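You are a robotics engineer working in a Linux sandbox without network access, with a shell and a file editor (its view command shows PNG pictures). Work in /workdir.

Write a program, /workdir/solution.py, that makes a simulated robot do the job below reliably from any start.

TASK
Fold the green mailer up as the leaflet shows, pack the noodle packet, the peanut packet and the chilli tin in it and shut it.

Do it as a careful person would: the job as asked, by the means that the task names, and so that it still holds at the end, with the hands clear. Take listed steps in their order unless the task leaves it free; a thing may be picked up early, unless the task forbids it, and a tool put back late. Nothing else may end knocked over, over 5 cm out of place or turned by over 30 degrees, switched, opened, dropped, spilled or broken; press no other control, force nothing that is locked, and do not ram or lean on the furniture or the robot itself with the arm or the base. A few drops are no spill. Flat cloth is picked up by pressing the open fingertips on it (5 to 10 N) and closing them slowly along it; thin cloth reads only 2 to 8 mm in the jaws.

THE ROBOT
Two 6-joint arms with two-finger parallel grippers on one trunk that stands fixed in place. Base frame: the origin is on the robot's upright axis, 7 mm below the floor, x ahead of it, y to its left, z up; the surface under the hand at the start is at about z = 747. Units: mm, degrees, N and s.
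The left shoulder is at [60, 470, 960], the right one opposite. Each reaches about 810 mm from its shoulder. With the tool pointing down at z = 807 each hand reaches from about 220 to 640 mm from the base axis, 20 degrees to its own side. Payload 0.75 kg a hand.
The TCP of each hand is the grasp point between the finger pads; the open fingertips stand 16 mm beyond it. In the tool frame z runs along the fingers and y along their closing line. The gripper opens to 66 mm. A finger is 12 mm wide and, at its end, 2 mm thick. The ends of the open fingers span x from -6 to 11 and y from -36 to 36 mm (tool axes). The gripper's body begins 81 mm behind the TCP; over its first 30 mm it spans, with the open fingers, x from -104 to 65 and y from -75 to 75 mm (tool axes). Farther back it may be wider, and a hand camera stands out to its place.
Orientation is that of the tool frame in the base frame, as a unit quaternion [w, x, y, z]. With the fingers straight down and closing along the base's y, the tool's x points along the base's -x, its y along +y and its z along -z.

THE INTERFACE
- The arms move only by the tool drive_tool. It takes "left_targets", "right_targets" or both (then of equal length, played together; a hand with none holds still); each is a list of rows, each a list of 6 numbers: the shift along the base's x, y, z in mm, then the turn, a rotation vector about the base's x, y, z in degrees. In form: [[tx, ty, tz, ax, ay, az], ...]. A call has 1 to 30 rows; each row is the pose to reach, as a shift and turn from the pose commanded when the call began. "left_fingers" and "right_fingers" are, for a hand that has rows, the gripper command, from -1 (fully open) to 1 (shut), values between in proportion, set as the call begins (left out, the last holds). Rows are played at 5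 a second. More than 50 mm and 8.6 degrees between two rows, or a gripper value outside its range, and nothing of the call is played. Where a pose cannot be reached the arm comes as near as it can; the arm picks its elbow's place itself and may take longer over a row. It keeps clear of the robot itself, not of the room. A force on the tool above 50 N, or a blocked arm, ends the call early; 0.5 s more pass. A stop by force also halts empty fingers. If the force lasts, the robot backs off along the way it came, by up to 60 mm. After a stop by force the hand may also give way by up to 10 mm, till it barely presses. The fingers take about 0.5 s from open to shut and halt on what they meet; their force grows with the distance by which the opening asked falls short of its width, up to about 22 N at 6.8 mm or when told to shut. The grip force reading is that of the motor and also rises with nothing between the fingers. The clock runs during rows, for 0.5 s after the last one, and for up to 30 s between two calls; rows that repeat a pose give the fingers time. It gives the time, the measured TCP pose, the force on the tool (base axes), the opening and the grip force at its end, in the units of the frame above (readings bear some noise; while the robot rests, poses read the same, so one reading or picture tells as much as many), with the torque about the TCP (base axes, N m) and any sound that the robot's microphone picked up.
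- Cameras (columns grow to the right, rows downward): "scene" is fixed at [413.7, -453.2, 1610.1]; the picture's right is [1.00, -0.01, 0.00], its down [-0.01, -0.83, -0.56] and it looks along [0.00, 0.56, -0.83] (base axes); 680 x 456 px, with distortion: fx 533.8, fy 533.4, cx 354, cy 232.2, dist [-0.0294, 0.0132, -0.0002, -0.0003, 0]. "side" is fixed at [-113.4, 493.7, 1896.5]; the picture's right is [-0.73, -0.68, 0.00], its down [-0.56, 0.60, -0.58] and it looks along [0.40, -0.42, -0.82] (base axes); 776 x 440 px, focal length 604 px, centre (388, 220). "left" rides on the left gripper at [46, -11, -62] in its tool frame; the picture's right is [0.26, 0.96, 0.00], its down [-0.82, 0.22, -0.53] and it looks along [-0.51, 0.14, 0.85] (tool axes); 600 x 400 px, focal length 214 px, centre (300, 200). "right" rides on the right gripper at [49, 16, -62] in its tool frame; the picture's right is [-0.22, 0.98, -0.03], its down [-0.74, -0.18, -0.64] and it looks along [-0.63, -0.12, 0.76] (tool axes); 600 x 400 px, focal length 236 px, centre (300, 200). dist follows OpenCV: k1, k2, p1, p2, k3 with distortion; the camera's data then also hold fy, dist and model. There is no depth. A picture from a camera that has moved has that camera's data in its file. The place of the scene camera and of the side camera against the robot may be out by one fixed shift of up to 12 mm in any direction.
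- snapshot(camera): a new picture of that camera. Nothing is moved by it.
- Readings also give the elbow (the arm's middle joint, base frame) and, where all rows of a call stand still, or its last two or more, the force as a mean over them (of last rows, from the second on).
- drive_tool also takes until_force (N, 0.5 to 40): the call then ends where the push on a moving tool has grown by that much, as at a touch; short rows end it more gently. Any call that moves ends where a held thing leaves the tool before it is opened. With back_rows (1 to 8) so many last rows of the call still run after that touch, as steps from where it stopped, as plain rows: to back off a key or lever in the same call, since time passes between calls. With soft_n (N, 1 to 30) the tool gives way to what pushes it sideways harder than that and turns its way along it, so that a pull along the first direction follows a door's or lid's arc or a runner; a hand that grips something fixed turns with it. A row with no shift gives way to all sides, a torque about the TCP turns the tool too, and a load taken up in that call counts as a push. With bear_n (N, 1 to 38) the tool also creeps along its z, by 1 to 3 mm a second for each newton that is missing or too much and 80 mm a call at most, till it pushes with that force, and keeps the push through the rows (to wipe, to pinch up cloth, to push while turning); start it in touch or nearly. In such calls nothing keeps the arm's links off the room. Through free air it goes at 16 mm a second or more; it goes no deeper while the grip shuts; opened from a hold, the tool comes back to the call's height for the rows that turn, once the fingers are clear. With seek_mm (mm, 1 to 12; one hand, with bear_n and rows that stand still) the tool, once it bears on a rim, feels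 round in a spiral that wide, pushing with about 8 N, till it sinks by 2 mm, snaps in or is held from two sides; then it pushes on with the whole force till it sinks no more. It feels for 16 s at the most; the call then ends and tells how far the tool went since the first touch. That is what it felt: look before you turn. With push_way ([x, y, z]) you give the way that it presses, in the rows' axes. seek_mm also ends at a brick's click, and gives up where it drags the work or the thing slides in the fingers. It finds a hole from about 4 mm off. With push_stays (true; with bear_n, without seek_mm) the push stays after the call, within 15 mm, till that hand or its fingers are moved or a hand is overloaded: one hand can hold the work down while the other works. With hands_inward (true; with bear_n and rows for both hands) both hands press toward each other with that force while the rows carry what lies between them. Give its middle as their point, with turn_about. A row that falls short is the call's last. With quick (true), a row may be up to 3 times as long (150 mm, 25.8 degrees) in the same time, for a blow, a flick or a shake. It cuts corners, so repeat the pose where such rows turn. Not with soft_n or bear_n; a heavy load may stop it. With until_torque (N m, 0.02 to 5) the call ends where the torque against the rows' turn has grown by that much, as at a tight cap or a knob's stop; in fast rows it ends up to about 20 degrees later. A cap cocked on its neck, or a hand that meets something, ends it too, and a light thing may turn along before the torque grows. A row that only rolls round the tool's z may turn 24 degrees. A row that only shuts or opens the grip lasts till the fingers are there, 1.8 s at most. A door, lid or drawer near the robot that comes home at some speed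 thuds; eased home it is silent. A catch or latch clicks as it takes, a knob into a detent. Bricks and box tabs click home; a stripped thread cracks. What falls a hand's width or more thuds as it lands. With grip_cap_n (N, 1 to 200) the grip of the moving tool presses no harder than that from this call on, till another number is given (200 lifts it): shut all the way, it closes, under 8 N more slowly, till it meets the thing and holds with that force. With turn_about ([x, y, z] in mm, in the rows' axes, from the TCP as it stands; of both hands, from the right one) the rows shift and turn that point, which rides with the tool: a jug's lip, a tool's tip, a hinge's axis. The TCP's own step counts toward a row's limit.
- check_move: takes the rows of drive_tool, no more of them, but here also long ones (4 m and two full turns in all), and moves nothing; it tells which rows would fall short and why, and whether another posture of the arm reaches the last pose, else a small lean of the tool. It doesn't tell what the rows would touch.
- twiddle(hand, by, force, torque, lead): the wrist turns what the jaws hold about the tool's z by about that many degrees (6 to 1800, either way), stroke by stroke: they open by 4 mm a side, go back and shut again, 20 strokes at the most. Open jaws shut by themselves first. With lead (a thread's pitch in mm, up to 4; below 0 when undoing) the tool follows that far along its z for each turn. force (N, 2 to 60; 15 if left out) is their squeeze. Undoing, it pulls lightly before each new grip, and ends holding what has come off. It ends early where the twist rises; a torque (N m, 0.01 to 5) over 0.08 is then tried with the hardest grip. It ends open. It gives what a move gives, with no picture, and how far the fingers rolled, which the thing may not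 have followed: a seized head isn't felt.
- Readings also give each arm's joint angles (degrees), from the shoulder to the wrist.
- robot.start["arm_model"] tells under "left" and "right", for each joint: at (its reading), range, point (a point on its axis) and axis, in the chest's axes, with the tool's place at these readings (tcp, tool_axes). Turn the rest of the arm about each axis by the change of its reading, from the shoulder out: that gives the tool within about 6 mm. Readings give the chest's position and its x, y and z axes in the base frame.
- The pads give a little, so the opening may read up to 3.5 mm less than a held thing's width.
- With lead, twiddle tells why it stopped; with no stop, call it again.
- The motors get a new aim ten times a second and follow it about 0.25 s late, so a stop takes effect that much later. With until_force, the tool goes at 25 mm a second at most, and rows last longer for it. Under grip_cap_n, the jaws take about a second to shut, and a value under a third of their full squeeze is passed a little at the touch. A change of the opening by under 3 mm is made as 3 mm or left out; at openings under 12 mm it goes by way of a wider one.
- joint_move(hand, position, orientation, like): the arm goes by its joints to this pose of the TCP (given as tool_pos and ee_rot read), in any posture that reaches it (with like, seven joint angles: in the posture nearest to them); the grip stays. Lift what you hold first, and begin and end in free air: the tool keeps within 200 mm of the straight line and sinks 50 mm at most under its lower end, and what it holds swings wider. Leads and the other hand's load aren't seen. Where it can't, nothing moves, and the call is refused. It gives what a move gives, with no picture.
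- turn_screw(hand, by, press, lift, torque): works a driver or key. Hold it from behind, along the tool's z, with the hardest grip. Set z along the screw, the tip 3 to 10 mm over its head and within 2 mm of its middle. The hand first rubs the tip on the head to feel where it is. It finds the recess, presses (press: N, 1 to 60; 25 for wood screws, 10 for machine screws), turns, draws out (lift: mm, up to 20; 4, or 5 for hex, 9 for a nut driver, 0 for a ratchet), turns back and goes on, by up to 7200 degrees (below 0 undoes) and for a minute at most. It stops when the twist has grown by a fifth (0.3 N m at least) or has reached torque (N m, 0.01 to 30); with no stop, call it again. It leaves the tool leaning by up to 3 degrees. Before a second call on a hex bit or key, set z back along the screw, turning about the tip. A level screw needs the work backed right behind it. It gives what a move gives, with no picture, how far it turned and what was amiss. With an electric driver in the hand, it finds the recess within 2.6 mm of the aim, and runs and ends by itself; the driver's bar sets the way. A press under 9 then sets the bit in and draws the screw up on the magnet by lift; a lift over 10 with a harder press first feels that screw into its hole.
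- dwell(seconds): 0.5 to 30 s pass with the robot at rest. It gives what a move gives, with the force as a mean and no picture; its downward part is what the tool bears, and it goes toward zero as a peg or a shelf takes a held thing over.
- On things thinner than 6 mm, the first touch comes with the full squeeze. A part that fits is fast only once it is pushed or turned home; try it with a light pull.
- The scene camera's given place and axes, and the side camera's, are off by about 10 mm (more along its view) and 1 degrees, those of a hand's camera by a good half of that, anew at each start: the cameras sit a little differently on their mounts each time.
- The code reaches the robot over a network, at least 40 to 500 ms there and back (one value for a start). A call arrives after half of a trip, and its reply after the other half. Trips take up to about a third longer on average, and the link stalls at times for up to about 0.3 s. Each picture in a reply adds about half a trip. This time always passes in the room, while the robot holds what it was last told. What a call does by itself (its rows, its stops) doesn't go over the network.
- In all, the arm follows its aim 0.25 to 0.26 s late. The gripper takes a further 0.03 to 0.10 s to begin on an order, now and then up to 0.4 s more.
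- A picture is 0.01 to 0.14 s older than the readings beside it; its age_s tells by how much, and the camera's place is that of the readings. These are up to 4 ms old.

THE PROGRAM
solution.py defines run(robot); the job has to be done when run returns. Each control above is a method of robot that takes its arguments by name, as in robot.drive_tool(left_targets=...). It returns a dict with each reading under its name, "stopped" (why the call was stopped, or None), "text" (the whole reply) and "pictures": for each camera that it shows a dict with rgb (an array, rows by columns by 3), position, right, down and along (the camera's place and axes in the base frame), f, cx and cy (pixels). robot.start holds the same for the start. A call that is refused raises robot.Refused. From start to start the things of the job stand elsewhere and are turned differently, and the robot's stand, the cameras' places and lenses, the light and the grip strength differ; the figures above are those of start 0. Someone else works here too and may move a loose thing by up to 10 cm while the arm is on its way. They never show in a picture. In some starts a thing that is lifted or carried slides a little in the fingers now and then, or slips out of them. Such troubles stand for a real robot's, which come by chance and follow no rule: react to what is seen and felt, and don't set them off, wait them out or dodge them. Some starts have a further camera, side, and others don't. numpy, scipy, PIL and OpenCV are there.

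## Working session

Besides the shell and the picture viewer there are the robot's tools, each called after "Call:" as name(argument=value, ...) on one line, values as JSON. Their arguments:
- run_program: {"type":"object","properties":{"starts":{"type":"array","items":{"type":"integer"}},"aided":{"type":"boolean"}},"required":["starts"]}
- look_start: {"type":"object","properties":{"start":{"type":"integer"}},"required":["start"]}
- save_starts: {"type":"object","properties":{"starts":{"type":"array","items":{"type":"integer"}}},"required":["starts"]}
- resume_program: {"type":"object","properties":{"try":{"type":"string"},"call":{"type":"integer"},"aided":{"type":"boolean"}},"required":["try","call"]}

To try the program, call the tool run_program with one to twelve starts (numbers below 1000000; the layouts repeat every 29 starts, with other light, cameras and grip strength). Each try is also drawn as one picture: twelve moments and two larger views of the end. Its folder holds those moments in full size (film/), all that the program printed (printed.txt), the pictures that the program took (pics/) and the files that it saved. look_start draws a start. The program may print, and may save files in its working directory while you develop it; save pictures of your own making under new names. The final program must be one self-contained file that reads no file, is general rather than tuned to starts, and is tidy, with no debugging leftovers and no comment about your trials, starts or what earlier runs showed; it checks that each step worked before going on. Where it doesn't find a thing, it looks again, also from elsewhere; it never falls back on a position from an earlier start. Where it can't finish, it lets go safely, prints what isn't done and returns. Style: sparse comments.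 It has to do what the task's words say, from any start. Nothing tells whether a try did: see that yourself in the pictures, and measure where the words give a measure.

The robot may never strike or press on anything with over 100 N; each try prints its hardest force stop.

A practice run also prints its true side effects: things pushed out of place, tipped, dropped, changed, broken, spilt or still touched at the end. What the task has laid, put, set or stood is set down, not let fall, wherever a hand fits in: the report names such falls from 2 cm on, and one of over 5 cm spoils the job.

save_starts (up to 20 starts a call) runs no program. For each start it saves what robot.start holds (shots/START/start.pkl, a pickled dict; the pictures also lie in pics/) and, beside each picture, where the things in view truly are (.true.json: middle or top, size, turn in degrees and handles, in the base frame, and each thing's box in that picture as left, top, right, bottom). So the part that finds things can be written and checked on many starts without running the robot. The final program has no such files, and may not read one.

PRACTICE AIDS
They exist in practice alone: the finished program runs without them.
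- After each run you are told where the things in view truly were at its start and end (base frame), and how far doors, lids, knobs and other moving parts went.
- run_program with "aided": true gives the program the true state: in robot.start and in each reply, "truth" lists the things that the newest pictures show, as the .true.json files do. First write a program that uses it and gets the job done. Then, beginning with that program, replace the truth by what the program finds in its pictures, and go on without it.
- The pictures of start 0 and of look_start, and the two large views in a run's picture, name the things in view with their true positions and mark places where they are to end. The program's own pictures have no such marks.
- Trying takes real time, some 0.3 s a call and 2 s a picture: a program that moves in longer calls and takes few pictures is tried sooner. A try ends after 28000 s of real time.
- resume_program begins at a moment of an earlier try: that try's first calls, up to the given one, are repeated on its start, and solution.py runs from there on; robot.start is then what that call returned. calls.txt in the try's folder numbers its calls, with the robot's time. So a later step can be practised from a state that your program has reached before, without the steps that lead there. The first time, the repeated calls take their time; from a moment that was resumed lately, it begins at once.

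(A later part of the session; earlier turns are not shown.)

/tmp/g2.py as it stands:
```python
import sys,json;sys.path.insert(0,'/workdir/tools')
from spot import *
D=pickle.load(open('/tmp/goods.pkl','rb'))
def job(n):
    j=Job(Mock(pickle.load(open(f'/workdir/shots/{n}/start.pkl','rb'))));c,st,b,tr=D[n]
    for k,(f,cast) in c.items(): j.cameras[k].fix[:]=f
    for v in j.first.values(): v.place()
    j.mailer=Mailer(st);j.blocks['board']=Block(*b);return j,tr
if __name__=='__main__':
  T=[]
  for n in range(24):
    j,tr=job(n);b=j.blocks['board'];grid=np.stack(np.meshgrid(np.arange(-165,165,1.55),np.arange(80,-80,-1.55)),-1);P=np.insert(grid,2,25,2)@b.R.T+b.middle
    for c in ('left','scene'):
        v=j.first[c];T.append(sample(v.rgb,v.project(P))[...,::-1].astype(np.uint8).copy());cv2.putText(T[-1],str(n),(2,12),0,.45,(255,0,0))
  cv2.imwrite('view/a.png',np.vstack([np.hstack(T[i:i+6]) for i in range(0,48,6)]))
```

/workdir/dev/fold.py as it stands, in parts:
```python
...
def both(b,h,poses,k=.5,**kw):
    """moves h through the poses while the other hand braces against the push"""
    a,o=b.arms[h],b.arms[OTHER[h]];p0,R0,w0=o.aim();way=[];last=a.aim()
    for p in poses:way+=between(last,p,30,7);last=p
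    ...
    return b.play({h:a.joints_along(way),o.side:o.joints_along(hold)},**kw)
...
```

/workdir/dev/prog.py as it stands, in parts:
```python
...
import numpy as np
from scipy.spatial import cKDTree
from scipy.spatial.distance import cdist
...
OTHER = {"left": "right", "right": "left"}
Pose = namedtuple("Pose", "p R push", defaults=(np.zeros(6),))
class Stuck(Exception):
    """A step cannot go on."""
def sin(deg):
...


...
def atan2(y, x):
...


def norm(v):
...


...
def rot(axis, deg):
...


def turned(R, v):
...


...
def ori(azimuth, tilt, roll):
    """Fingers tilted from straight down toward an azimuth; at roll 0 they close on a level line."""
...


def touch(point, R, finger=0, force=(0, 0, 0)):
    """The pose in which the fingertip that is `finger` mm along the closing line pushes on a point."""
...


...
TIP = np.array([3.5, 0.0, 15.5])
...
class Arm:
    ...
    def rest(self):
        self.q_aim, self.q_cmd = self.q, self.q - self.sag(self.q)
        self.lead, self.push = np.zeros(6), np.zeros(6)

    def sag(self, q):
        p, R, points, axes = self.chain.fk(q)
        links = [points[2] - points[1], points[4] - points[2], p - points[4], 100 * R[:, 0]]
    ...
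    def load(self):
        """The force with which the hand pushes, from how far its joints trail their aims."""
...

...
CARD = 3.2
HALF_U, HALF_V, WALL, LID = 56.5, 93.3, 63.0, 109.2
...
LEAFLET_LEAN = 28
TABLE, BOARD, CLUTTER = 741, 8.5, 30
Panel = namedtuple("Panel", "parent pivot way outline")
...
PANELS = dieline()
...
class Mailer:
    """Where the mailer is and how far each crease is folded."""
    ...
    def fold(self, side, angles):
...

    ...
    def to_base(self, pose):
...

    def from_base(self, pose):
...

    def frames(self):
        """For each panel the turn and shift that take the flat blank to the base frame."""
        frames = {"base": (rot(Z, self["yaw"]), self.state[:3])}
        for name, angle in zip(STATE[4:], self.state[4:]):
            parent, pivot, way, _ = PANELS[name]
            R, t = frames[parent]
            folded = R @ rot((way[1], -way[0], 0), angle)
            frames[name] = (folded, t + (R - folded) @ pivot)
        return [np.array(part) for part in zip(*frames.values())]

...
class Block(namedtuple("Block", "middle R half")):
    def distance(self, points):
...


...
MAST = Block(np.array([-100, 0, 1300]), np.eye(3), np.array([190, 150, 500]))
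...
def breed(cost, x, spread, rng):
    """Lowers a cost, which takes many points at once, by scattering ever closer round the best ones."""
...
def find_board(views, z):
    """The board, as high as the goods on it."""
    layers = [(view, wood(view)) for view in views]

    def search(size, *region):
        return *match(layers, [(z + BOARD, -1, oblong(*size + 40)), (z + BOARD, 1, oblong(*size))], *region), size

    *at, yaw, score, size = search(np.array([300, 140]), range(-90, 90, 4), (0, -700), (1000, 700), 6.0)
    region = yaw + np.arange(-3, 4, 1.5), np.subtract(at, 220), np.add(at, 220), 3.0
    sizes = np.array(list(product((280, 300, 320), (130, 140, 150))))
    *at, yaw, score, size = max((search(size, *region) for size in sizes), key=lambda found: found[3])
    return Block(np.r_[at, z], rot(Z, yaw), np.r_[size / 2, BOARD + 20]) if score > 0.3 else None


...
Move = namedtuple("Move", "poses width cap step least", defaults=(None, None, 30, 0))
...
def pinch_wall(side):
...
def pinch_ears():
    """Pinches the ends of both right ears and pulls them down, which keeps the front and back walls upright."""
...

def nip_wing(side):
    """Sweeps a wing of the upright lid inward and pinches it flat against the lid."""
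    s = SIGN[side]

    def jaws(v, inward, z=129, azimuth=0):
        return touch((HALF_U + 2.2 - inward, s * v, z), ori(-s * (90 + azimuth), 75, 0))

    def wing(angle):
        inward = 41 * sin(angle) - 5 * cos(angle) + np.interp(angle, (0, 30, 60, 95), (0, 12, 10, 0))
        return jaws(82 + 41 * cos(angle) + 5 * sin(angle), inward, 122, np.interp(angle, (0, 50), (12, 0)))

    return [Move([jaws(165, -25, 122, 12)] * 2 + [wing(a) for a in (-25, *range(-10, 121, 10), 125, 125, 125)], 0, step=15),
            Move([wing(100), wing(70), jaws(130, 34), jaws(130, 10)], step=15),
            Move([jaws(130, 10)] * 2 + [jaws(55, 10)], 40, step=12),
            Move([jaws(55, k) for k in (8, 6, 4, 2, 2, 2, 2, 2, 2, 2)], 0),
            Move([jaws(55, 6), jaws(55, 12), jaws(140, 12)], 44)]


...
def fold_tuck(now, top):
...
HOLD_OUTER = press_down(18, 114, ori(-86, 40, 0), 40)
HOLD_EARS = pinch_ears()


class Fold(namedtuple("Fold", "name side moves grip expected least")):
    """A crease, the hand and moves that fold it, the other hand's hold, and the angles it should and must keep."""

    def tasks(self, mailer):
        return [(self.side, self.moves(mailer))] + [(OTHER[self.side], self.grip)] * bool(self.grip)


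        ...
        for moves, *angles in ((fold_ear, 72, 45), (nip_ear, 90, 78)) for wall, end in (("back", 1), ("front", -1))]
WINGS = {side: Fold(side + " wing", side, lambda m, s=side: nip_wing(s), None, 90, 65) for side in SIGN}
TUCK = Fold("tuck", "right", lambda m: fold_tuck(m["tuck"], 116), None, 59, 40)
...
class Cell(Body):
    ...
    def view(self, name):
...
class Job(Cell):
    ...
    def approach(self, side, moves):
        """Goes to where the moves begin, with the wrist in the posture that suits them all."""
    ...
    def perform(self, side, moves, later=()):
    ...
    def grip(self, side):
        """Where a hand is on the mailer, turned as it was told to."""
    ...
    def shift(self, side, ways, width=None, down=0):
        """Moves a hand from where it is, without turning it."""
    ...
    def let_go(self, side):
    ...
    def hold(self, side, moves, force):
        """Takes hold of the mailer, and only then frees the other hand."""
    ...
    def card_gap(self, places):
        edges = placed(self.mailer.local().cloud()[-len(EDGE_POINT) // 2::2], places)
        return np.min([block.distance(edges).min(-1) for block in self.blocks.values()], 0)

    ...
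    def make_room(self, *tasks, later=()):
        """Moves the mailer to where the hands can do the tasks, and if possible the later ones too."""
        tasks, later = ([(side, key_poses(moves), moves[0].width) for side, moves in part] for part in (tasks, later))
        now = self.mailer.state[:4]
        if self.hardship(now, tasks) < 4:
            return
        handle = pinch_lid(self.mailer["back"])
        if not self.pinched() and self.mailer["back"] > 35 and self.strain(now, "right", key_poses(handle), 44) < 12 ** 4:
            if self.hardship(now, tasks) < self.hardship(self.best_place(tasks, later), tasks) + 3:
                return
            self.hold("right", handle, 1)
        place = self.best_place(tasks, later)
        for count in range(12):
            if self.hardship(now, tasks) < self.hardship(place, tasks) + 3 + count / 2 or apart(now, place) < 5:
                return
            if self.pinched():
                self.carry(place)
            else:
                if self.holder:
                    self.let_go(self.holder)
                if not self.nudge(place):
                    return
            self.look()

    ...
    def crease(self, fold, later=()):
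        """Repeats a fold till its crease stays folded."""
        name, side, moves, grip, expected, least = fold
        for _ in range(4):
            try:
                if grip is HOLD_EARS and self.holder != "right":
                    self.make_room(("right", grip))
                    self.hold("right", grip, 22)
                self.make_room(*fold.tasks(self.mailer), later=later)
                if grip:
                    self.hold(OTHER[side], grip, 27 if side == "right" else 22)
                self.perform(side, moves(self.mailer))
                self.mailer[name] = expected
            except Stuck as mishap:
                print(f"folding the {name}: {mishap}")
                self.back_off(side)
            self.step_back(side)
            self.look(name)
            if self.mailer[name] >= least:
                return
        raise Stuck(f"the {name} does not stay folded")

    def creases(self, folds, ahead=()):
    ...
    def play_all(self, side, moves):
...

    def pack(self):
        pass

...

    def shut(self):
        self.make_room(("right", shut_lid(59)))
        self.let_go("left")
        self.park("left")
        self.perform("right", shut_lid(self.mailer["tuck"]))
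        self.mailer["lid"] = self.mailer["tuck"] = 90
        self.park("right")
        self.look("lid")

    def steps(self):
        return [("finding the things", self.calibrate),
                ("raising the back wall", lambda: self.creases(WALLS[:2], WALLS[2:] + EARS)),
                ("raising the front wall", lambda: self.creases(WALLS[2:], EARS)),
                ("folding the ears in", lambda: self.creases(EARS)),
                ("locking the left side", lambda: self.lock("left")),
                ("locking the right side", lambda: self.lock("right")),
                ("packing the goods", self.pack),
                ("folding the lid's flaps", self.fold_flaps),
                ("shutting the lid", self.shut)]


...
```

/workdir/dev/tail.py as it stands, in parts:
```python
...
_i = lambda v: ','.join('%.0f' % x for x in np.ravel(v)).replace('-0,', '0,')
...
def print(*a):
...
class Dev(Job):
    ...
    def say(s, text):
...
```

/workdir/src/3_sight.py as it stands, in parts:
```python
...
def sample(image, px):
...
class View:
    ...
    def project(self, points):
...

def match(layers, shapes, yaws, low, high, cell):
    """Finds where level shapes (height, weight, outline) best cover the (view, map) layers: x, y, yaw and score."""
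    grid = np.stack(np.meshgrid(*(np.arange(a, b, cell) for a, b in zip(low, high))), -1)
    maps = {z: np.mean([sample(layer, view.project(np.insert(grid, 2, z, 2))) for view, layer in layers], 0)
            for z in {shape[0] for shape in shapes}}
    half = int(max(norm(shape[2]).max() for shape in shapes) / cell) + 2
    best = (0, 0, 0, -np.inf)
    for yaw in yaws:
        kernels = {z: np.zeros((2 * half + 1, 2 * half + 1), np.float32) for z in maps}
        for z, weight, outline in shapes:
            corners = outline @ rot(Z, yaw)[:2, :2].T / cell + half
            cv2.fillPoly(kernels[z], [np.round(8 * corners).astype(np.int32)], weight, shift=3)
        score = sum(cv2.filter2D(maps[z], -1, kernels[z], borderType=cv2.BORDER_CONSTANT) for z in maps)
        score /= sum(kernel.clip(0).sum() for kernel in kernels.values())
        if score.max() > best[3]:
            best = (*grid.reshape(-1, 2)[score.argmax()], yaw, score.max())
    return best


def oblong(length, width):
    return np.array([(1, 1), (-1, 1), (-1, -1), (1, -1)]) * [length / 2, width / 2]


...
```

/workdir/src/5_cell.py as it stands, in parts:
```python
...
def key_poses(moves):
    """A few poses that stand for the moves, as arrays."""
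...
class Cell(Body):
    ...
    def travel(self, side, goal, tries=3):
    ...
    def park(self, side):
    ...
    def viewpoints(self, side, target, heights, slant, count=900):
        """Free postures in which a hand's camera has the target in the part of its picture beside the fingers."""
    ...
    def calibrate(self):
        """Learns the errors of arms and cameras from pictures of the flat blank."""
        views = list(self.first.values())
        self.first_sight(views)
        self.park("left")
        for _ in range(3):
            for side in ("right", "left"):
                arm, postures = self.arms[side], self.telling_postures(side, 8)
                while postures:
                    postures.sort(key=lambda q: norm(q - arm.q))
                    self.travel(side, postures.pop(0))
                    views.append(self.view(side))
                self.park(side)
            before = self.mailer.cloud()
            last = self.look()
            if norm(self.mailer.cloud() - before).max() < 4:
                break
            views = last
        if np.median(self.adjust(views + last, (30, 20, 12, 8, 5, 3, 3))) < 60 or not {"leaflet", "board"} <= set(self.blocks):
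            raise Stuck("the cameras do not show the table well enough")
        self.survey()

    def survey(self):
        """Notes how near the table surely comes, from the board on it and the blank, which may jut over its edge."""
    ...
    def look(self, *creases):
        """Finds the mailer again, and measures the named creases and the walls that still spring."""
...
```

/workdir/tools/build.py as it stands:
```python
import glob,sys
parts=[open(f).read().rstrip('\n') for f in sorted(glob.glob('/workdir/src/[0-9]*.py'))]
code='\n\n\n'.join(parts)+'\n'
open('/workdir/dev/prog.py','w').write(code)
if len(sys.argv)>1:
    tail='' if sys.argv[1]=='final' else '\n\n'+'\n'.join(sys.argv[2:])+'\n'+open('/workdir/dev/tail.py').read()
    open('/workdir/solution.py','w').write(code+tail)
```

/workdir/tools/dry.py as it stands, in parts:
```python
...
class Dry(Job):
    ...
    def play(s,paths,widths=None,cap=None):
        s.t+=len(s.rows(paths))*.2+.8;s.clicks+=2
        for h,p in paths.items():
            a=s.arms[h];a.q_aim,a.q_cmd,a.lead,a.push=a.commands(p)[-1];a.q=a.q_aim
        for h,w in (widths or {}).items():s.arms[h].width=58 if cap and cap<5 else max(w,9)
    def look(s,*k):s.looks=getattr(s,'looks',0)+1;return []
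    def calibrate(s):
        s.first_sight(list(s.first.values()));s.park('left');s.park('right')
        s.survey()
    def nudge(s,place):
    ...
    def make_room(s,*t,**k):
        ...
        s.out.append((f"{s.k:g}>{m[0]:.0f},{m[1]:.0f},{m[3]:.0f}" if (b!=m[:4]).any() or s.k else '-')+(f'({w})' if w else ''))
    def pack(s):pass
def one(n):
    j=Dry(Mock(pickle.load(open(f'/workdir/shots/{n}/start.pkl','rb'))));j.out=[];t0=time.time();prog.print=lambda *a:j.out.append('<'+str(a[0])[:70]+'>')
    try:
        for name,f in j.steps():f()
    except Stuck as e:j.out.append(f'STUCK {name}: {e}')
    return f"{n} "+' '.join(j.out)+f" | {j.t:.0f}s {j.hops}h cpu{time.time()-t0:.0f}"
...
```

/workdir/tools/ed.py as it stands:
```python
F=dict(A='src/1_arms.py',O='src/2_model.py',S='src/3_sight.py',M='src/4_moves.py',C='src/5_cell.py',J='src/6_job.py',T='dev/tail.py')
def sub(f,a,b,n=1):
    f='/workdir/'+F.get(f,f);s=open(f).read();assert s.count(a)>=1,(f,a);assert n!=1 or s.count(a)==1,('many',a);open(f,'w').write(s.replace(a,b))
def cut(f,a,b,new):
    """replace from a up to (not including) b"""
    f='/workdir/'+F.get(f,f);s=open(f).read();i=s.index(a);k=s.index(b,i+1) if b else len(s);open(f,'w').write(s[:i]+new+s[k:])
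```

View /workdir/view/a.png

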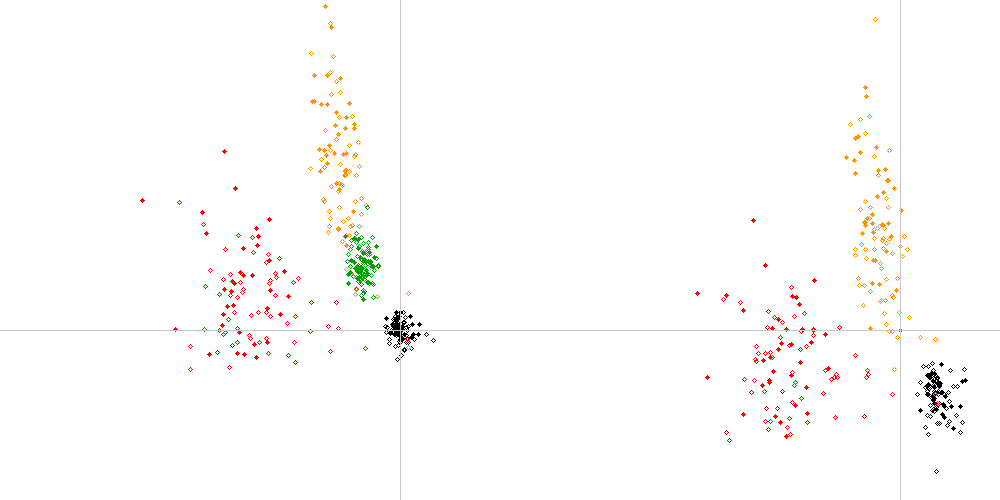

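```bash
cd /workdir; cat > /tmp/e.py <<'E'
import sys;sys.path.insert(0,'tools')
from ed import *
sub('A','from scipy.spatial import cKDTree','from scipy.signal import fftconvolve\nfrom scipy.spatial import cKDTree')
cut('S','def match(','def oblong(','''def level_grid(low, high, cell):
    return np.stack(np.meshgrid(*(np.arange(a, b, cell) for a, b in zip(low, high))), -1)


def stamp(parts, yaw, cell):
    """A picture of (weight, outline) parts, turned about its middle."""
    half = int(max(norm(outline).max() for _, outline in parts) / cell) + 3
    image = np.zeros((2 * half + 1, 2 * half + 1), np.float32)
    for weight, outline in parts:
        corners = outline @ rot(Z, yaw)[:2, :2].T / cell + half
        cv2.fillPoly(image, [np.round(8 * corners).astype(np.int32)], weight, shift=3)
    return image


def match(layers, shapes, yaws, low, high, cell):
    """Finds where level shapes (height, weight, outline) best cover the (view, map) layers: x, y, yaw and score."""
    grid = level_grid(low, high, cell)
    maps = {z: np.mean([sample(layer, view.project(np.insert(grid, 2, z, 2))) for view, layer in layers], 0)
            for z in {shape[0] for shape in shapes}}
    best = (0, 0, 0, -np.inf)
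    for yaw in yaws:
        kernels = {z: stamp([shape[1:] for shape in shapes if shape[0] == z], yaw, cell) for z in maps}
        score = sum(cv2.filter2D(maps[z], -1, kernels[z], borderType=cv2.BORDER_CONSTANT) for z in maps)
        score /= sum(kernel.clip(0).sum() for kernel in kernels.values())
        if score.max() > best[3]:
            best = (*grid.reshape(-1, 2)[score.argmax()], yaw, score.max())
    return best


''')
open('src/3_sight.py','a').write('''

Good = namedtuple("Good", "name outline yaws tint")
PEANUTS = Good("peanut packet", oblong(66, 44), range(0, 180, 4), lambda r, b: np.minimum(b - 0.35, b + r) / 0.3)
TIN = Good("chilli tin", 24 * rot(Z, np.arange(0, 360, 10))[:, :2, 0], [0], lambda r, b: (-r - 0.35 * b - 0.25) / 0.1)
NOODLES = Good("noodle packet", oblong(96, 42), range(0, 180, 3), lambda r, b: (0.2 - np.hypot(0.7 * r, b)) / 0.08)


def contours(image):
    """Edges as complex numbers, whose angle is twice that of their normal."""
    down, right = np.gradient(np.atleast_3d(cv2.GaussianBlur(image, (0, 0), 0.6)), axis=(0, 1))
    return np.sum((right + 1j * down) ** 2, 2)


def find_good(view, good, tops, cell):
    """Finds a good by its outline, colour and print among a grid of places for its top; also gives the score."""
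    px = view.project(tops)
    edges, lit = contours(sample(np.log(view.rgb + 20), px)), sample(view.lit * (view.green < 0), px)
    edges *= cv2.erode(lit, np.ones((3, 3))) / (np.abs(edges) + 0.001)
    face = (good.tint(*sample(view.chroma, px).T).T.clip(-1, 1) + 1) * lit * (0.3 + 0.3 * np.abs(edges))
    best = (None, -np.inf)
    for yaw, outline in product(good.yaws, good.outline * np.reshape([0.94, 1, 1.06], (3, 1, 1))):
        shape = stamp([(1, outline)], yaw, cell)
        rim = contours(shape).conj()
        score = fftconvolve(edges, rim / np.abs(rim).sum(), "same").real * (0.5 + cv2.filter2D(face, -1, shape / shape.sum()))
        if score.max() > best[1]:
            top = tops.reshape(-1, 3)[score.argmax()]
            best = Block(top - THICK / 2 * Z, rot(Z, yaw), np.r_[outline.max(0), THICK / 2]), score.max()
    return best
''')
sub('O','TABLE, BOARD, CLUTTER = 741, 8.5, 30','TABLE, BOARD, THICK, CLUTTER = 741, 8.5, 17.5, 30')
E
python3 /tmp/e.py; python3 tools/build.py; cat > /tmp/g4.py <<'E'
import os;os.environ['OMP_NUM_THREADS']=os.environ['OPENBLAS_NUM_THREADS']='1'
import sys,time;sys.path.insert(0,'/tmp')
from g2 import *
def one(n):
    j,tr=job(n);b=j.blocks['board'];v=j.first['left'];o=f'{n:2d}';t0=time.time()
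    tops=np.insert(level_grid(b.middle[:2]-250,b.middle[:2]+250,2),2,b.middle[2]+BOARD+THICK,2)
    for g,k in((NOODLES,'noodle'),(PEANUTS,'peanut'),(TIN,'tin')):
        B,s=find_good(v,g,tops,2);t=tr[k];e=B.middle-t['centre'];a=(atan2(B.R[1,0],B.R[0,0])-t['yaw']+90)%180-90
        lit=v.lit.copy();cv2.circle(v.lit,v.project(np.array(t['centre'])).astype(int).tolist(),int(t['size'][0]*.62*v.f[0]/((t['centre']-v.p)@v.R[:,2])),0,-1);s2=find_good(v,g,tops,2)[1];v.lit=lit
        o+=f" | {e[0]:4.0f}{e[1]:5.0f}{a*(k!='tin'):4.0f}{2*B.half[1]-t['size'][1]:3.0f} {s:.2f}/{s2:.2f}"
    return o
if __name__=='__main__':
    from multiprocessing import Pool
    t0=time.time()
    for r in Pool(2).imap(one,range(40)):print(r)
    print(time.time()-t0)
E
python3 /tmp/g4.py
```

```text
 0 |    5   -2  -1 -1 1.25/0.51 |    3   -1  -1 -4 1.22/0.58 |    2   -2   0 -3 1.42/0.20
 1 |    7   -2  -1 -0 1.14/0.57 |    2   -4   1 -2 1.32/0.58 |    4   -3  -0 -6 1.45/0.26
 2 |  247  120  30 -6 0.54/0.54 |    0    3  -1  0 1.22/0.62 |    2    6  -0 -5 1.03/0.25
 3 |  241  145  88 -2 0.63/0.63 |   -4    5   1 -0 1.39/0.48 |   -6    9  -0  0 1.27/0.26
 4 |   -2    0   0 -3 1.35/0.59 |   -1    0   0 -1 1.27/0.49 |   -1   -2   0 -5 1.42/0.24
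 5 |   -4    0  -1 -1 1.00/0.53 |   -5   -1  -1 -3 1.26/0.41 |  -10   -2   0 -1 1.40/0.26
 6 |    2   -4   0 -2 1.25/0.58 |    3   -3   0 -2 1.13/0.40 |    0   -4   0  1 1.30/0.23
 7 |   -1    3   0 -0 1.33/0.62 |   -2    3   3 -4 1.24/0.44 |    0    3  -0 -2 1.22/0.25
 8 |    9    6  -2 -1 0.96/0.45 |    9    9  -1 -1 1.38/0.37 |   10    9  -0 -0 1.28/0.32
 9 |    0    2   0 -0 1.27/0.62 |    0    2   2 -3 1.26/0.45 |   -4    1   0 -1 1.43/0.23
10 |    6    1   0 -2 1.01/0.48 |    6   -1  -1 -4 1.27/0.60 |    4    1   0 -4 1.25/0.23
11 |   -1    1   0  1 1.33/0.61 |    1    1  -2 -4 1.26/0.42 |   -1    1  -0  1 1.28/0.26
12 |    2   -4   0 -2 1.01/0.70 |    2   -4   1 -1 1.11/0.52 |    1   -6   0 -1 1.29/0.24
13 |    0    4   0 -1 1.27/0.65 |   -1    1   0 -3 1.20/0.43 |   -1    3   0 -3 1.23/0.22
14 |    5    0  -1 -1 1.36/0.52 |    1   -1  -2  0 1.30/0.45 |    0   -2   0  0 1.30/0.27
15 |   -6    0   2  0 1.31/0.56 |   -6   -1   0 -3 1.40/0.48 |   -7   -2  -0 -4 1.48/0.25
16 |    3   -5  -2 -2 1.26/0.70 |    3   -6  -2 -1 1.11/0.43 |    0   -7  -0  0 1.31/0.27
17 |    3   -3   0 -1 1.34/0.56 |    3   -2  -3 -1 1.17/0.51 |    3   -3  -0 -4 1.48/0.24
18 |  132  121  42 -3 0.52/0.52 |   -1   -7   1 -2 1.38/0.46 |   -3   -6   0 -3 1.38/0.27
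19 |  266  132  71  1 0.62/0.62 |   80   62  20  4 0.59/0.59 |   -2    5  -0  0 1.33/0.27
20 |   -5    1   0 -2 1.26/0.51 |   -4    0   1 -2 1.29/0.47 |   -9   -1  -0 -1 1.47/0.25
21 |    5    4   1 -1 1.29/0.56 |    6    3   0 -1 1.20/0.52 |    4    3  -0  0 1.40/0.23
22 |   -8    5  -1 -0 1.33/0.55 |   -8    7   2 -1 1.01/0.44 |   -9    3   0  0 1.45/0.29
23 |    2    5  -1 -0 1.21/0.66 |    0    7   3 -2 0.68/0.38 |   -2    7   0 -1 1.43/0.27
24 |    9   -5   2 -5 0.73/0.54 |    5   -9   2 -2 1.37/0.40 |    4  -11  -0 -1 1.40/0.27
25 |  224  131  70  1 0.62/0.62 |   99   76 -67  5 0.44/0.44 |    2    7  -0 -6 0.45/0.24
26 |    8   -3   0 -1 1.36/0.50 |    8   -2   2 -3 1.23/0.51 |   98   41  -0  1 0.27/0.27
27 |   -9   -8   2  0 0.92/0.58 |   -7   -4   2 -1 1.17/0.44 |    1   -4   0 -6 1.20/0.26
28 |    5    0   1 -0 1.28/0.67 |    8    0  -1 -3 1.29/0.63 |    5   -1   0 -2 1.29/0.28
29 |    3    1  -1 -4 1.07/0.55 |    3    2  -1 -1 1.36/0.62 |    2    1   0 -3 1.43/0.22
30 |    0   -5  -1 -3 1.12/0.52 |   -3   -5   1 -2 1.27/0.35 |   -3   -5  -0 -6 1.42/0.24
31 |   -1    0   0 -0 1.31/0.54 |   -4    1  -1  0 1.13/0.56 |   -6    0  -0 -2 1.42/0.22
32 |   -3    4  -2  1 1.32/0.52 |   -4    2   1 -3 1.29/0.59 |   -6    2  -0  0 1.46/0.25
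33 |    2    1   0 -3 1.32/0.53 |    3   -1   0 -1 0.91/0.31 |   -1   -3   0 -2 1.36/0.23
34 |   -1   -3  -1 -1 1.24/0.53 |   -2   -4  -1 -3 1.42/0.40 |   -7   -3   0 -1 1.42/0.27
35 |    2   -1   0 -2 1.21/0.51 |    3   -1   0 -5 1.28/0.43 |   -2   -1   0  1 1.20/0.25
36 |   -1   -5   0 -0 1.34/0.61 |   -2   -5  -1 -1 1.29/0.45 |   -4   -5  -0 -2 1.31/0.26
37 |    3    0  -2 -1 1.21/0.63 |    3    1  -1 -1 1.16/0.41 |    2   -1  -0 -3 1.47/0.25
38 |    0    2   0 -0 1.19/0.53 |    0    2  -2 -3 1.20/0.61 |   -2    0   0 -1 1.46/0.26
39 |   -2    1   0 -2 1.28/0.65 |   -2    3  -1 -1 1.26/0.39 |   -2    3   0 -4 1.47/0.27
75.48862099647522
```

```bash
cd /workdir; cat > /tmp/g5.py <<'E'
import sys;sys.path.insert(0,'/tmp')
from g2 import *
T=[]
for n in range(40):
    c,st,b,tr=D[n];b=Block(*b);img=np.full((150,210,3),255,np.uint8)
    P=lambda p:np.round(np.c_[(500-p[:,1])*.21,(800-p[:,0])*.21]).astype(np.int32)
    cv2.circle(img,P(np.array([[60,470]]))[0].tolist(),int(620*.21),(200,200,200));cv2.line(img,(0,130),(210,130),(0,0,0))
    m=Mailer(st);R,t=m.frames()
    for k,p in enumerate(PANELS.values()):cv2.fillPoly(img,[P(p.outline@R[k].T+t[k])],(60,120,60) if k==0 else (170,220,170))
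    cv2.fillPoly(img,[P(oblong(*2*b.half[:2])@b.R[:2,:2].T+b.middle[:2])],(170,210,230))
    for k,col in(('noodle',(90,90,90)),('peanut',(0,140,255)),('tin',(0,0,220))):
        t=tr[k];cv2.fillPoly(img,[P((TIN.outline if k=='tin' else oblong(*t['size'][:2]))@rot(Z,t['yaw'])[:2,:2].T+t['centre'][:2])],col)
    cv2.putText(img,str(n),(2,12),0,.45,(255,0,0));img[-1]=img[:,-1]=0;T.append(img)
cv2.imwrite('view/a.png',np.vstack([np.hstack(T[i:i+6]) for i in range(0,36,6)]))
E
python3 /tmp/g5.py
```

```text
(no output)
```

View /workdir/view/a.png

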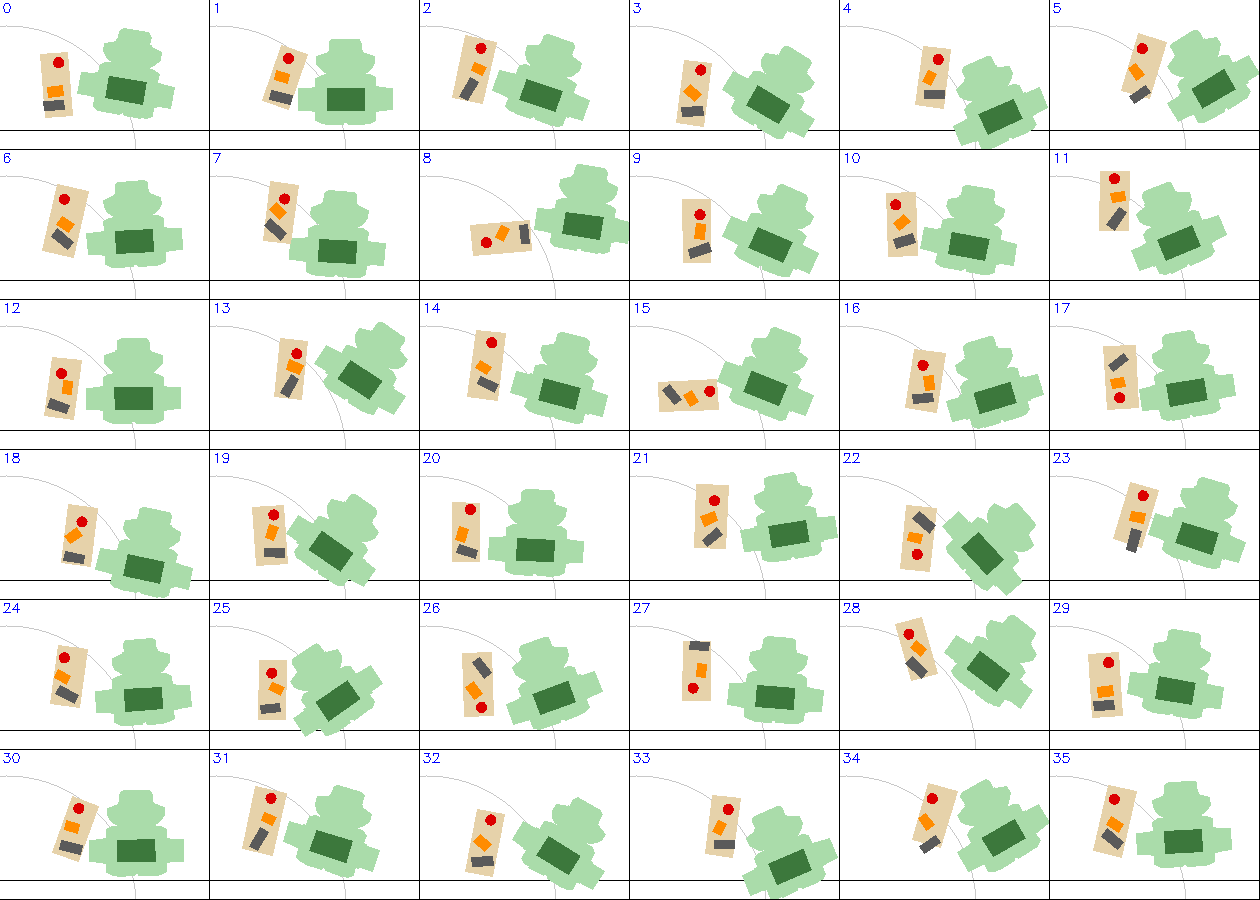

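```bash
cd /workdir; cat > /tmp/e.py <<'E'
import sys;sys.path.insert(0,'tools')
from ed import *
sub('S','np.r_[outline.max(0), THICK / 2]','np.r_[outline.max(0) + cell / 2, THICK / 2]')
sub('S','''    """The board, as high as the goods on it."""\n''','')
sub('S','np.r_[size / 2, BOARD + 20]','np.r_[size / 2, BOARD]')
sub('M','def nip_wing(side):','''def pick_up(grasp, width):
    above = touch(grasp.p + 75 * Z, grasp.R)
    return [Move([above, touch(grasp.p + 22 * Z, grasp.R)], width + 14), Move([grasp], step=6),
            Move([grasp] * 8, 0, 5, least=width - 14), Move([above], step=15, least=width - 14)]


def set_down(good, width=44):
    place = BERTHS[good.name]
    above = touch(place.p * [1, 0.7, 0] + (-8, 0, 118), place.R)
    return [Move([above], least=20), Move([above, place], step=10, least=20), Move([place] * 3, width + 10), Move([above], step=20)]


def nip_wing(side):''')
sub('M','HOLD_EARS = pinch_ears()\n','''HOLD_EARS = pinch_ears()

# The tin and the peanuts go side by side on the floor, and the noodles across both.
GOODS = [TIN, PEANUTS, NOODLES]
BERTHS = {TIN.name: touch((5, -38, 15), rot(U, -14) @ ori(0, 24, 180)), PEANUTS.name: touch((6, 27, 12), ori(0, 24, 180)),
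          NOODLES.name: touch((4, -4, 33), rot(V, -16) @ ori(-90, 16, 0))}
''')
cut('M','WINGS = {',None,'''FLAPS = [Fold("left wing", "left", lambda m: nip_wing("left"), pinch_wall("right"), 90, 65),
         Fold("tuck", "right", lambda m: fold_tuck(m["tuck"], 116), pinch_wall("left"), 59, 40),
         Fold("right wing", "right", lambda m: nip_wing("right"), pinch_wall("left"), 90, 65)]
''')
sub('C','''            raise Stuck("the cameras do not show the table well enough")
''','''            raise Stuck("the cameras do not show the table well enough")
        self.seek(GOODS, GOODS)
''')
open('src/5_cell.py','a').write('''
    def spot(self, view, good, middle, reach, least):
        """Looks for a good on the table, the board and the mailer's floor, and notes where it is."""
        grid = np.insert(level_grid(middle[:2] - reach, middle[:2] + reach, 2), 2, self.mailer["z"] - CARD / 2, 2)
        grid[..., 2] += THICK + BOARD * (self.blocks["board"].distance(grid) < 0) + CARD * self.mailer.holds(grid)
        block, score = find_good(view, good, grid, 2)
        if score > least:
            self.blocks[good.name] = block

    def seek(self, needed, goods):
        """Looks for the goods with the left hand's camera, from above the board and on toward the mailer."""
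        for good in goods:
            self.blocks.pop(good.name, None)
        for share in (0, 0, 1, 0.5, -0.4, 0, 1, 0.5):
            target = self.blocks["board"].middle * (1 - share) + self.mailer.state[:3] * share
            postures = self.viewpoints("left", target, (210, 290), 0.45)[:25]
            if len(postures):
                self.travel("left", postures[norm(postures - self.arms["left"].q).argmin()])
                view = self.view("left")
                for good in goods:
                    self.spot(view, good, target, 280, 0.8)
            if all(good.name in self.blocks for good in needed):
                return
        raise Stuck(f"the {next(good.name for good in needed if good.name not in self.blocks)} is not in sight")
''')
sub('O','''    def frames(self):''','''    def holds(self, points):
        return (np.abs((points - self.state[:3]) @ rot(Z, self["yaw"])) < [HALF_U, HALF_V, WALL]).all(-1)

    def frames(self):''')
cut('J','    def pack(self):','    def shut(self):','''    def best_grasp(self, good, block):
        """The grasp with room for arm and fingers that leans most nearly as the hand will in the mailer."""
        arm, gauge, berth = self.arms["left"], self.gauge("left"), BERTHS[good.name]
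        ease, last = np.array([9, 20, 7, 9, 2.5]), arm.postures(*self.mailer.to_base(berth)[:2])

        def grasp(turn, lean, tilt, along, across):
            frame = block.R @ rot(Z, turn)
            offset = np.stack([along, across, np.abs(tilt) / 6 - 2], -1)
            return Pose(block.middle + turned(frame, offset), frame @ rot(X, tilt) @ ori(0, lean, 0))

        def cost(x):
            p, R, _ = grasp(*x.T)
            q, room = arm.ease(np.stack([p, p + 75 * Z], 1), np.stack([R, R], 1))
            lack = np.c_[10 - room.max(0), 6 - gauge(q[0], 2 * block.half[1] + 14)[1][..., 1:].min((1, 2))]
            off = np.c_[((x[:, 0] + 90) % 180 - 90) * (good is not TIN), x[:, 1:] - level[1:]]
            swing = norm(q[room.argmax(0), range(len(x)), :1] - last).min(1)
            return norm(lack.clip(0) / 2.5) ** 2 + norm(off / ease) ** 2 + swing / 150

        level = np.array([0, -np.degrees(np.arcsin(berth.R[2, 0])), 0, 0, 0])
        spread = np.r_[60, ease[1:]] if good is TIN else ease
        found = np.array([breed(cost, level + [turn, 0, 0, 0, 0], spread, self.rng) for turn in (0, 180)])
        return grasp(*found[cost(found).argmin()])

    def fetch(self, good):
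        """Takes a good, after a last look from just above it, and sets it down in the mailer."""
        arm, planned = self.arms["left"], self.blocks.pop(good.name)
        grasp, width = self.best_grasp(good, planned), 2 * planned.half[1]
        self.approach("left", pick_up(self.mailer.from_base(grasp), width))
        self.spot(self.view("left"), good, planned.middle, norm(planned.half) + 16, 0.42)
        seen = self.blocks.pop(good.name, None)
        if not seen or norm(seen.middle - planned.middle) > 10 or abs(seen.R[:, 0] @ planned.R[:, 1]) > sin(9):
            raise Stuck("it is no longer where it was")
        self.play_all("left", pick_up(self.mailer.from_base(Pose(grasp.p + seen.middle - planned.middle, grasp.R)), width))
        arm.carried = np.array([(TIP[0] + end * (planned.half[0] - 20), 0, TIP[2], 26) for end in (-1, 1)])
        try:
            self.perform("left", set_down(good, arm.width))
        finally:
            arm.carried = arm.carried[:0]

    def stow(self, goods):
        """Gets the first of the goods into the mailer, also after it was moved or has slipped."""
        good = goods[0]
        for _ in range(6):
            self.shift("left", [0 * Z], 66)
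            self.seek([good], goods)
            self.look()
            if self.mailer.holds(self.blocks[good.name].middle):
                return self.blocks.pop(good.name)
            try:
                return self.fetch(good)
            except Stuck as mishap:
                print(f"packing the {good.name}: {mishap}")
                self.shift("left", [0 * Z, 0 * Z, 60 * Z], max(self.arms["left"].width + 10, 30))
        raise Stuck(f"the {good.name} does not get into the mailer")

    def pack(self):
        self.keep_clear = [self.blocks[good.name].middle[:2] for good in GOODS]
        self.make_room(*[("left", set_down(good)) for good in GOODS], ("right", FLAPS[0].grip))
        self.keep_clear = []
        self.let_go("right")
        self.park("right")
        for k in range(len(GOODS)):
            self.stow(GOODS[k:])

''')
sub('J','''    push = np.zeros(6)

''','''    push = np.zeros(6)
    keep_clear = []

''')
sub('J','''        return np.min([block.distance(edges).min(-1) for block in self.blocks.values()], 0)''','''        gaps = [block.distance(edges) for block in self.blocks.values()] + [norm(edges[..., :2] - p) - 65 for p in self.keep_clear]
        return np.min(gaps, (0, -1))''')
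sub('J','self.fold_flaps)','lambda: self.creases(FLAPS))')
sub('J','''                if grip is HOLD_EARS and self.holder != "right":
                    self.make_room(("right", grip))
                    self.hold("right", grip, 22)
                self.make_room(*fold.tasks(self.mailer), later=later)
                if grip:
                    self.hold(OTHER[side], grip, 27 if side == "right" else 22)
''','''                pinch = grip[-1].width == 0
                force = 22 if grip is HOLD_EARS else 17 if pinch else 27
                if pinch and self.holder != OTHER[side]:
                    self.make_room((OTHER[side], grip))
                    self.hold(OTHER[side], grip, force)
                self.make_room(*fold.tasks(self.mailer), later=later)
                self.hold(OTHER[side], grip, force)
''')
sub('M','return [(self.side, self.moves(mailer))] + [(OTHER[self.side], self.grip)] * bool(self.grip)','return [(self.side, self.moves(mailer)), (OTHER[self.side], self.grip)]')
sub('J','''([(side, key_poses(moves), moves[0].width) for side''','''([(side, key_poses(moves), 54 if moves[0].width is None else moves[0].width) for side''')
sub('tools/dry.py','    def pack(s):pass\n','''    def view(s,name):return None
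    def spot(s,view,good,*a):
        t=s.tr[{'c':'tin','p':'peanut','n':'noodle'}[good.name[0]]];s.blocks[good.name]=Block(np.r_[t['centre'][:2],s.mailer['z']+BOARD+THICK/2-1.6],rot(Z,t['yaw']*(good is not TIN)),np.r_[t['size'][:2],THICK]/2)
    def best_grasp(s,good,b):
        g=super().best_grasp(good,b);a=s.arms['left'];q,room=a.ease(np.array([g.p,g.p+75*Z]),np.array([g.R]*2));gap=s.gauge('left')(q[0],2*b.half[1]+14)[1].min((0,1))[1:]
        s.out.append(f"[{good.name[0]} l{np.degrees(np.arcsin(BERTHS[good.name].R[2,0])-np.arcsin(g.R[2,0])):.0f} t{np.degrees(g.R[2,1]):.0f}"+(f" r{room.max():.0f}" if room.max()<6 else '')+(f" {(['arm','card']+list(s.blocks))[gap.argmin()][:4]}{gap.min():.0f}" if gap.min()<2 else '')+']');return g
''')
sub('tools/dry.py','        s.survey()','        s.seek(GOODS,GOODS);s.survey()')
sub('tools/dry.py','58 if cap and cap<5 else max(w,9)','58 if cap and cap<5 else 42 if cap==5 else max(w,9)')
sub('tools/dry.py',"j.out=[];t0","j.tr=pickle.load(open('/workdir/shots/goods.pkl','rb'))[n][3];j.out=[];t0")
sub('tools/dry.py',"for name,f in j.steps():f()","for name,f in j.steps():f();j.out.append('/')")
sub('T',"    def calibrate(s):",'''    def spot(s, view, good, *a):
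        global find_good
        f = find_good; got = []; find_good = lambda *k: got.append(f(*k)) or got[0]
        try: super().spot(view, good, *a)
        finally: find_good = f
        b, score = got[0]; t = s.things.get(good.name)
        s.say(f"spot {good.name[:6]} ({_i(b.middle)}) {score:.2f}" + ('' if t is None else f" err({_i(b.middle - t[:3] - s.bias[:3])},{(atan2(b.R[1, 0], b.R[0, 0]) - t[3] + 90) % 180 - 90:.0f})"))
    def calibrate(s):''')
E
python3 /tmp/e.py; cp /tmp/goods.pkl shots/; python3 tools/build.py; python3 tools/dry.py 12 0
```

```text
12 / - - / 10>381,-131,1 / - - - - - - - 10>380,-145,5 - / 10>367,-110,1 / - / 10>370,-56,-5 [c l2 t-0] [p l2 t-0] [n l-3 t0] / - - - - - / - / | 570s 94h cpu34
0 / - - / 10>390,-101,-5 / - - - - - - - - 10>391,-114,-4 / - / - / 10>380,-56,-13 [c l1 t-0] [p l2 t-1] [n l-2 t-0] / - 10>376,-56,-9 - - - / - / | 581s 97h cpu36
```

```bash
cd /workdir; cat > dev/t.py <<'E'
def TRY(j):
    b = j.blocks['board']; j.blocks['board'] = b._replace(half=np.r_[b.half[:2], BOARD]); j.blocks['mast'] = MAST
    j.seek(GOODS, GOODS)
    j.pack()
E
python3 tools/build.py dev "RESUME=('130',6)" "$(cat dev/t.py)"; (python3 tools/dry.py > /tmp/dry.txt 2>&1 &)
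```

```text
(no output)
```

Call:
resume_program(try="130_start12", call=346, aided=true)

```text
start 12: the program ran to its end; ended at 604 s after 85 calls; force stops 0; side effects: none; picture: runs/131_start12/film.png
truly, at the start (base frame, mm): green mailer middle [331.0, -129.0, 747.0], turned -90.0 degrees; noodle packet middle [297.0, 224.0, 764.0], turned 72.0 degrees; green mailer inside top [335.0, -129.0, 749.0], turned -90.0 degrees; peanut packet middle [385.0, 182.0, 763.0], turned -5.0 degrees; chilli tin middle [452.0, 210.0, 763.0], turned -78.0 degrees; green mailer front wall middle [243.0, -129.0, 747.0], turned to 0.0 degrees (shut 90.0, open 0.0); green mailer back wall middle [419.0, -128.0, 747.0], turned to -0.0 degrees (shut 90.0, open 0.0); small goods board middle [379.0, 206.0, 750.0], turned -99.0 degrees; green mailer left outer wall middle [330.0, -4.0, 747.0], turned to -0.0 degrees (shut 90.0, open 0.0); green mailer left front ear middle [244.0, -14.0, 747.0], turned to -0.0 degrees (shut 90.0, open 0.0); green mailer left back ear middle [417.0, -13.0, 747.0], turned to 0.0 degrees (shut 90.0, open 0.0); green mailer left wall top middle [330.0, 31.0, 747.0], turned to 0.0 degrees (shut 90.0, open 0.0); green mailer right outer wall middle [331.0, -254.0, 747.0], turned to -0.0 degrees (shut 90.0, open 0.0); green mailer right front ear middle [245.0, -244.0, 747.0], turned to -0.0 degrees (shut 90.0, open 0.0); green mailer right back ear middle [418.0, -243.0, 747.0], turned to 0.0 degrees (shut 90.0, open 0.0); green mailer left inner wall middle [330.0, 66.0, 747.0], turned to 0.0 degrees (shut 90.0, open 0.0)
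truly, at the end (base frame, mm): green mailer middle [371.0, -74.0, 747.0], turned -110.0 degrees; noodle packet middle [374.0, -83.0, 775.0], turned 69.0 degrees; green mailer inside top [374.0, -76.0, 749.0], turned -110.0 degrees; peanut packet middle [386.0, -52.0, 757.0], turned -20.0 degrees; chilli tin middle [363.0, -113.0, 757.0], turned -96.0 degrees; green mailer lid middle [426.0, -94.0, 865.0], turned to -0.3 degrees (shut 90.0, open 0.0); green mailer tuck flap middle [428.0, -95.0, 948.0], turned to 0.0 degrees (shut 90.0, open 0.0); green mailer front wall middle [317.0, -55.0, 779.0], turned to 89.1 degrees (shut 90.0, open 0.0); green mailer right wall top middle [340.0, -159.0, 811.0], turned to 80.6 degrees (shut 90.0, open 0.0); green mailer left wall top middle [401.0, 10.0, 811.0], turned to 80.0 degrees (shut 90.0, open 0.0); green mailer back wall middle [424.0, -94.0, 779.0], turned to 89.0 degrees (shut 90.0, open 0.0); green mailer right lid wing middle [391.0, -194.0, 866.0], turned to -2.0 degrees (shut 90.0, open 0.0); green mailer left lid wing middle [462.0, 4.0, 866.0], turned to 0.0 degrees (shut 90.0, open 0.0); green mailer right inner wall middle [341.0, -156.0, 781.0], turned to 98.7 degrees (shut 90.0, open 0.0); green mailer right outer wall middle [339.0, -162.0, 779.0], turned to 89.6 degrees (shut 90.0, open 0.0); green mailer left outer wall middle [403.0, 14.0, 779.0], turned to 89.6 degrees (shut 90.0, open 0.0)
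truly, parts that move: green mailer front wall turns from 90 (shut) to 0 (open) degrees: 0 at the start, 0 to 89.1 on the way, 89.1 at the end; green mailer back wall turns from 90 (shut) to 0 (open) degrees: -0 at the start, -0 to 89 on the way, 89 at the end; green mailer left outer wall turns from 90 (shut) to 0 (open) degrees: -0 at the start, -0 to 90.4 on the way, 89.6 at the end; green mailer left front ear turns from 90 (shut) to 0 (open) degrees: -0 at the start, -0 to 90 on the way, 89.5 at the end; green mailer left back ear turns from 90 (shut) to 0 (open) degrees: 0 at the start, 0 to 0 on the way, 0 at the end; green mailer left wall top turns from 90 (shut) to 0 (open) degrees: 0 at the start, 0 to 80.3 on the way, 80 at the end; green mailer right outer wall turns from 90 (shut) to 0 (open) degrees: -0 at the start, -0 to 90.5 on the way, 89.6 at the end; green mailer right front ear turns from 90 (shut) to 0 (open) degrees: -0 at the start, -0 to 93.2 on the way, 89.5 at the end
marks 0:0 1:48 2:97 3:145 4:272 5:313 6:353 7:438 sim 604 real 184
```

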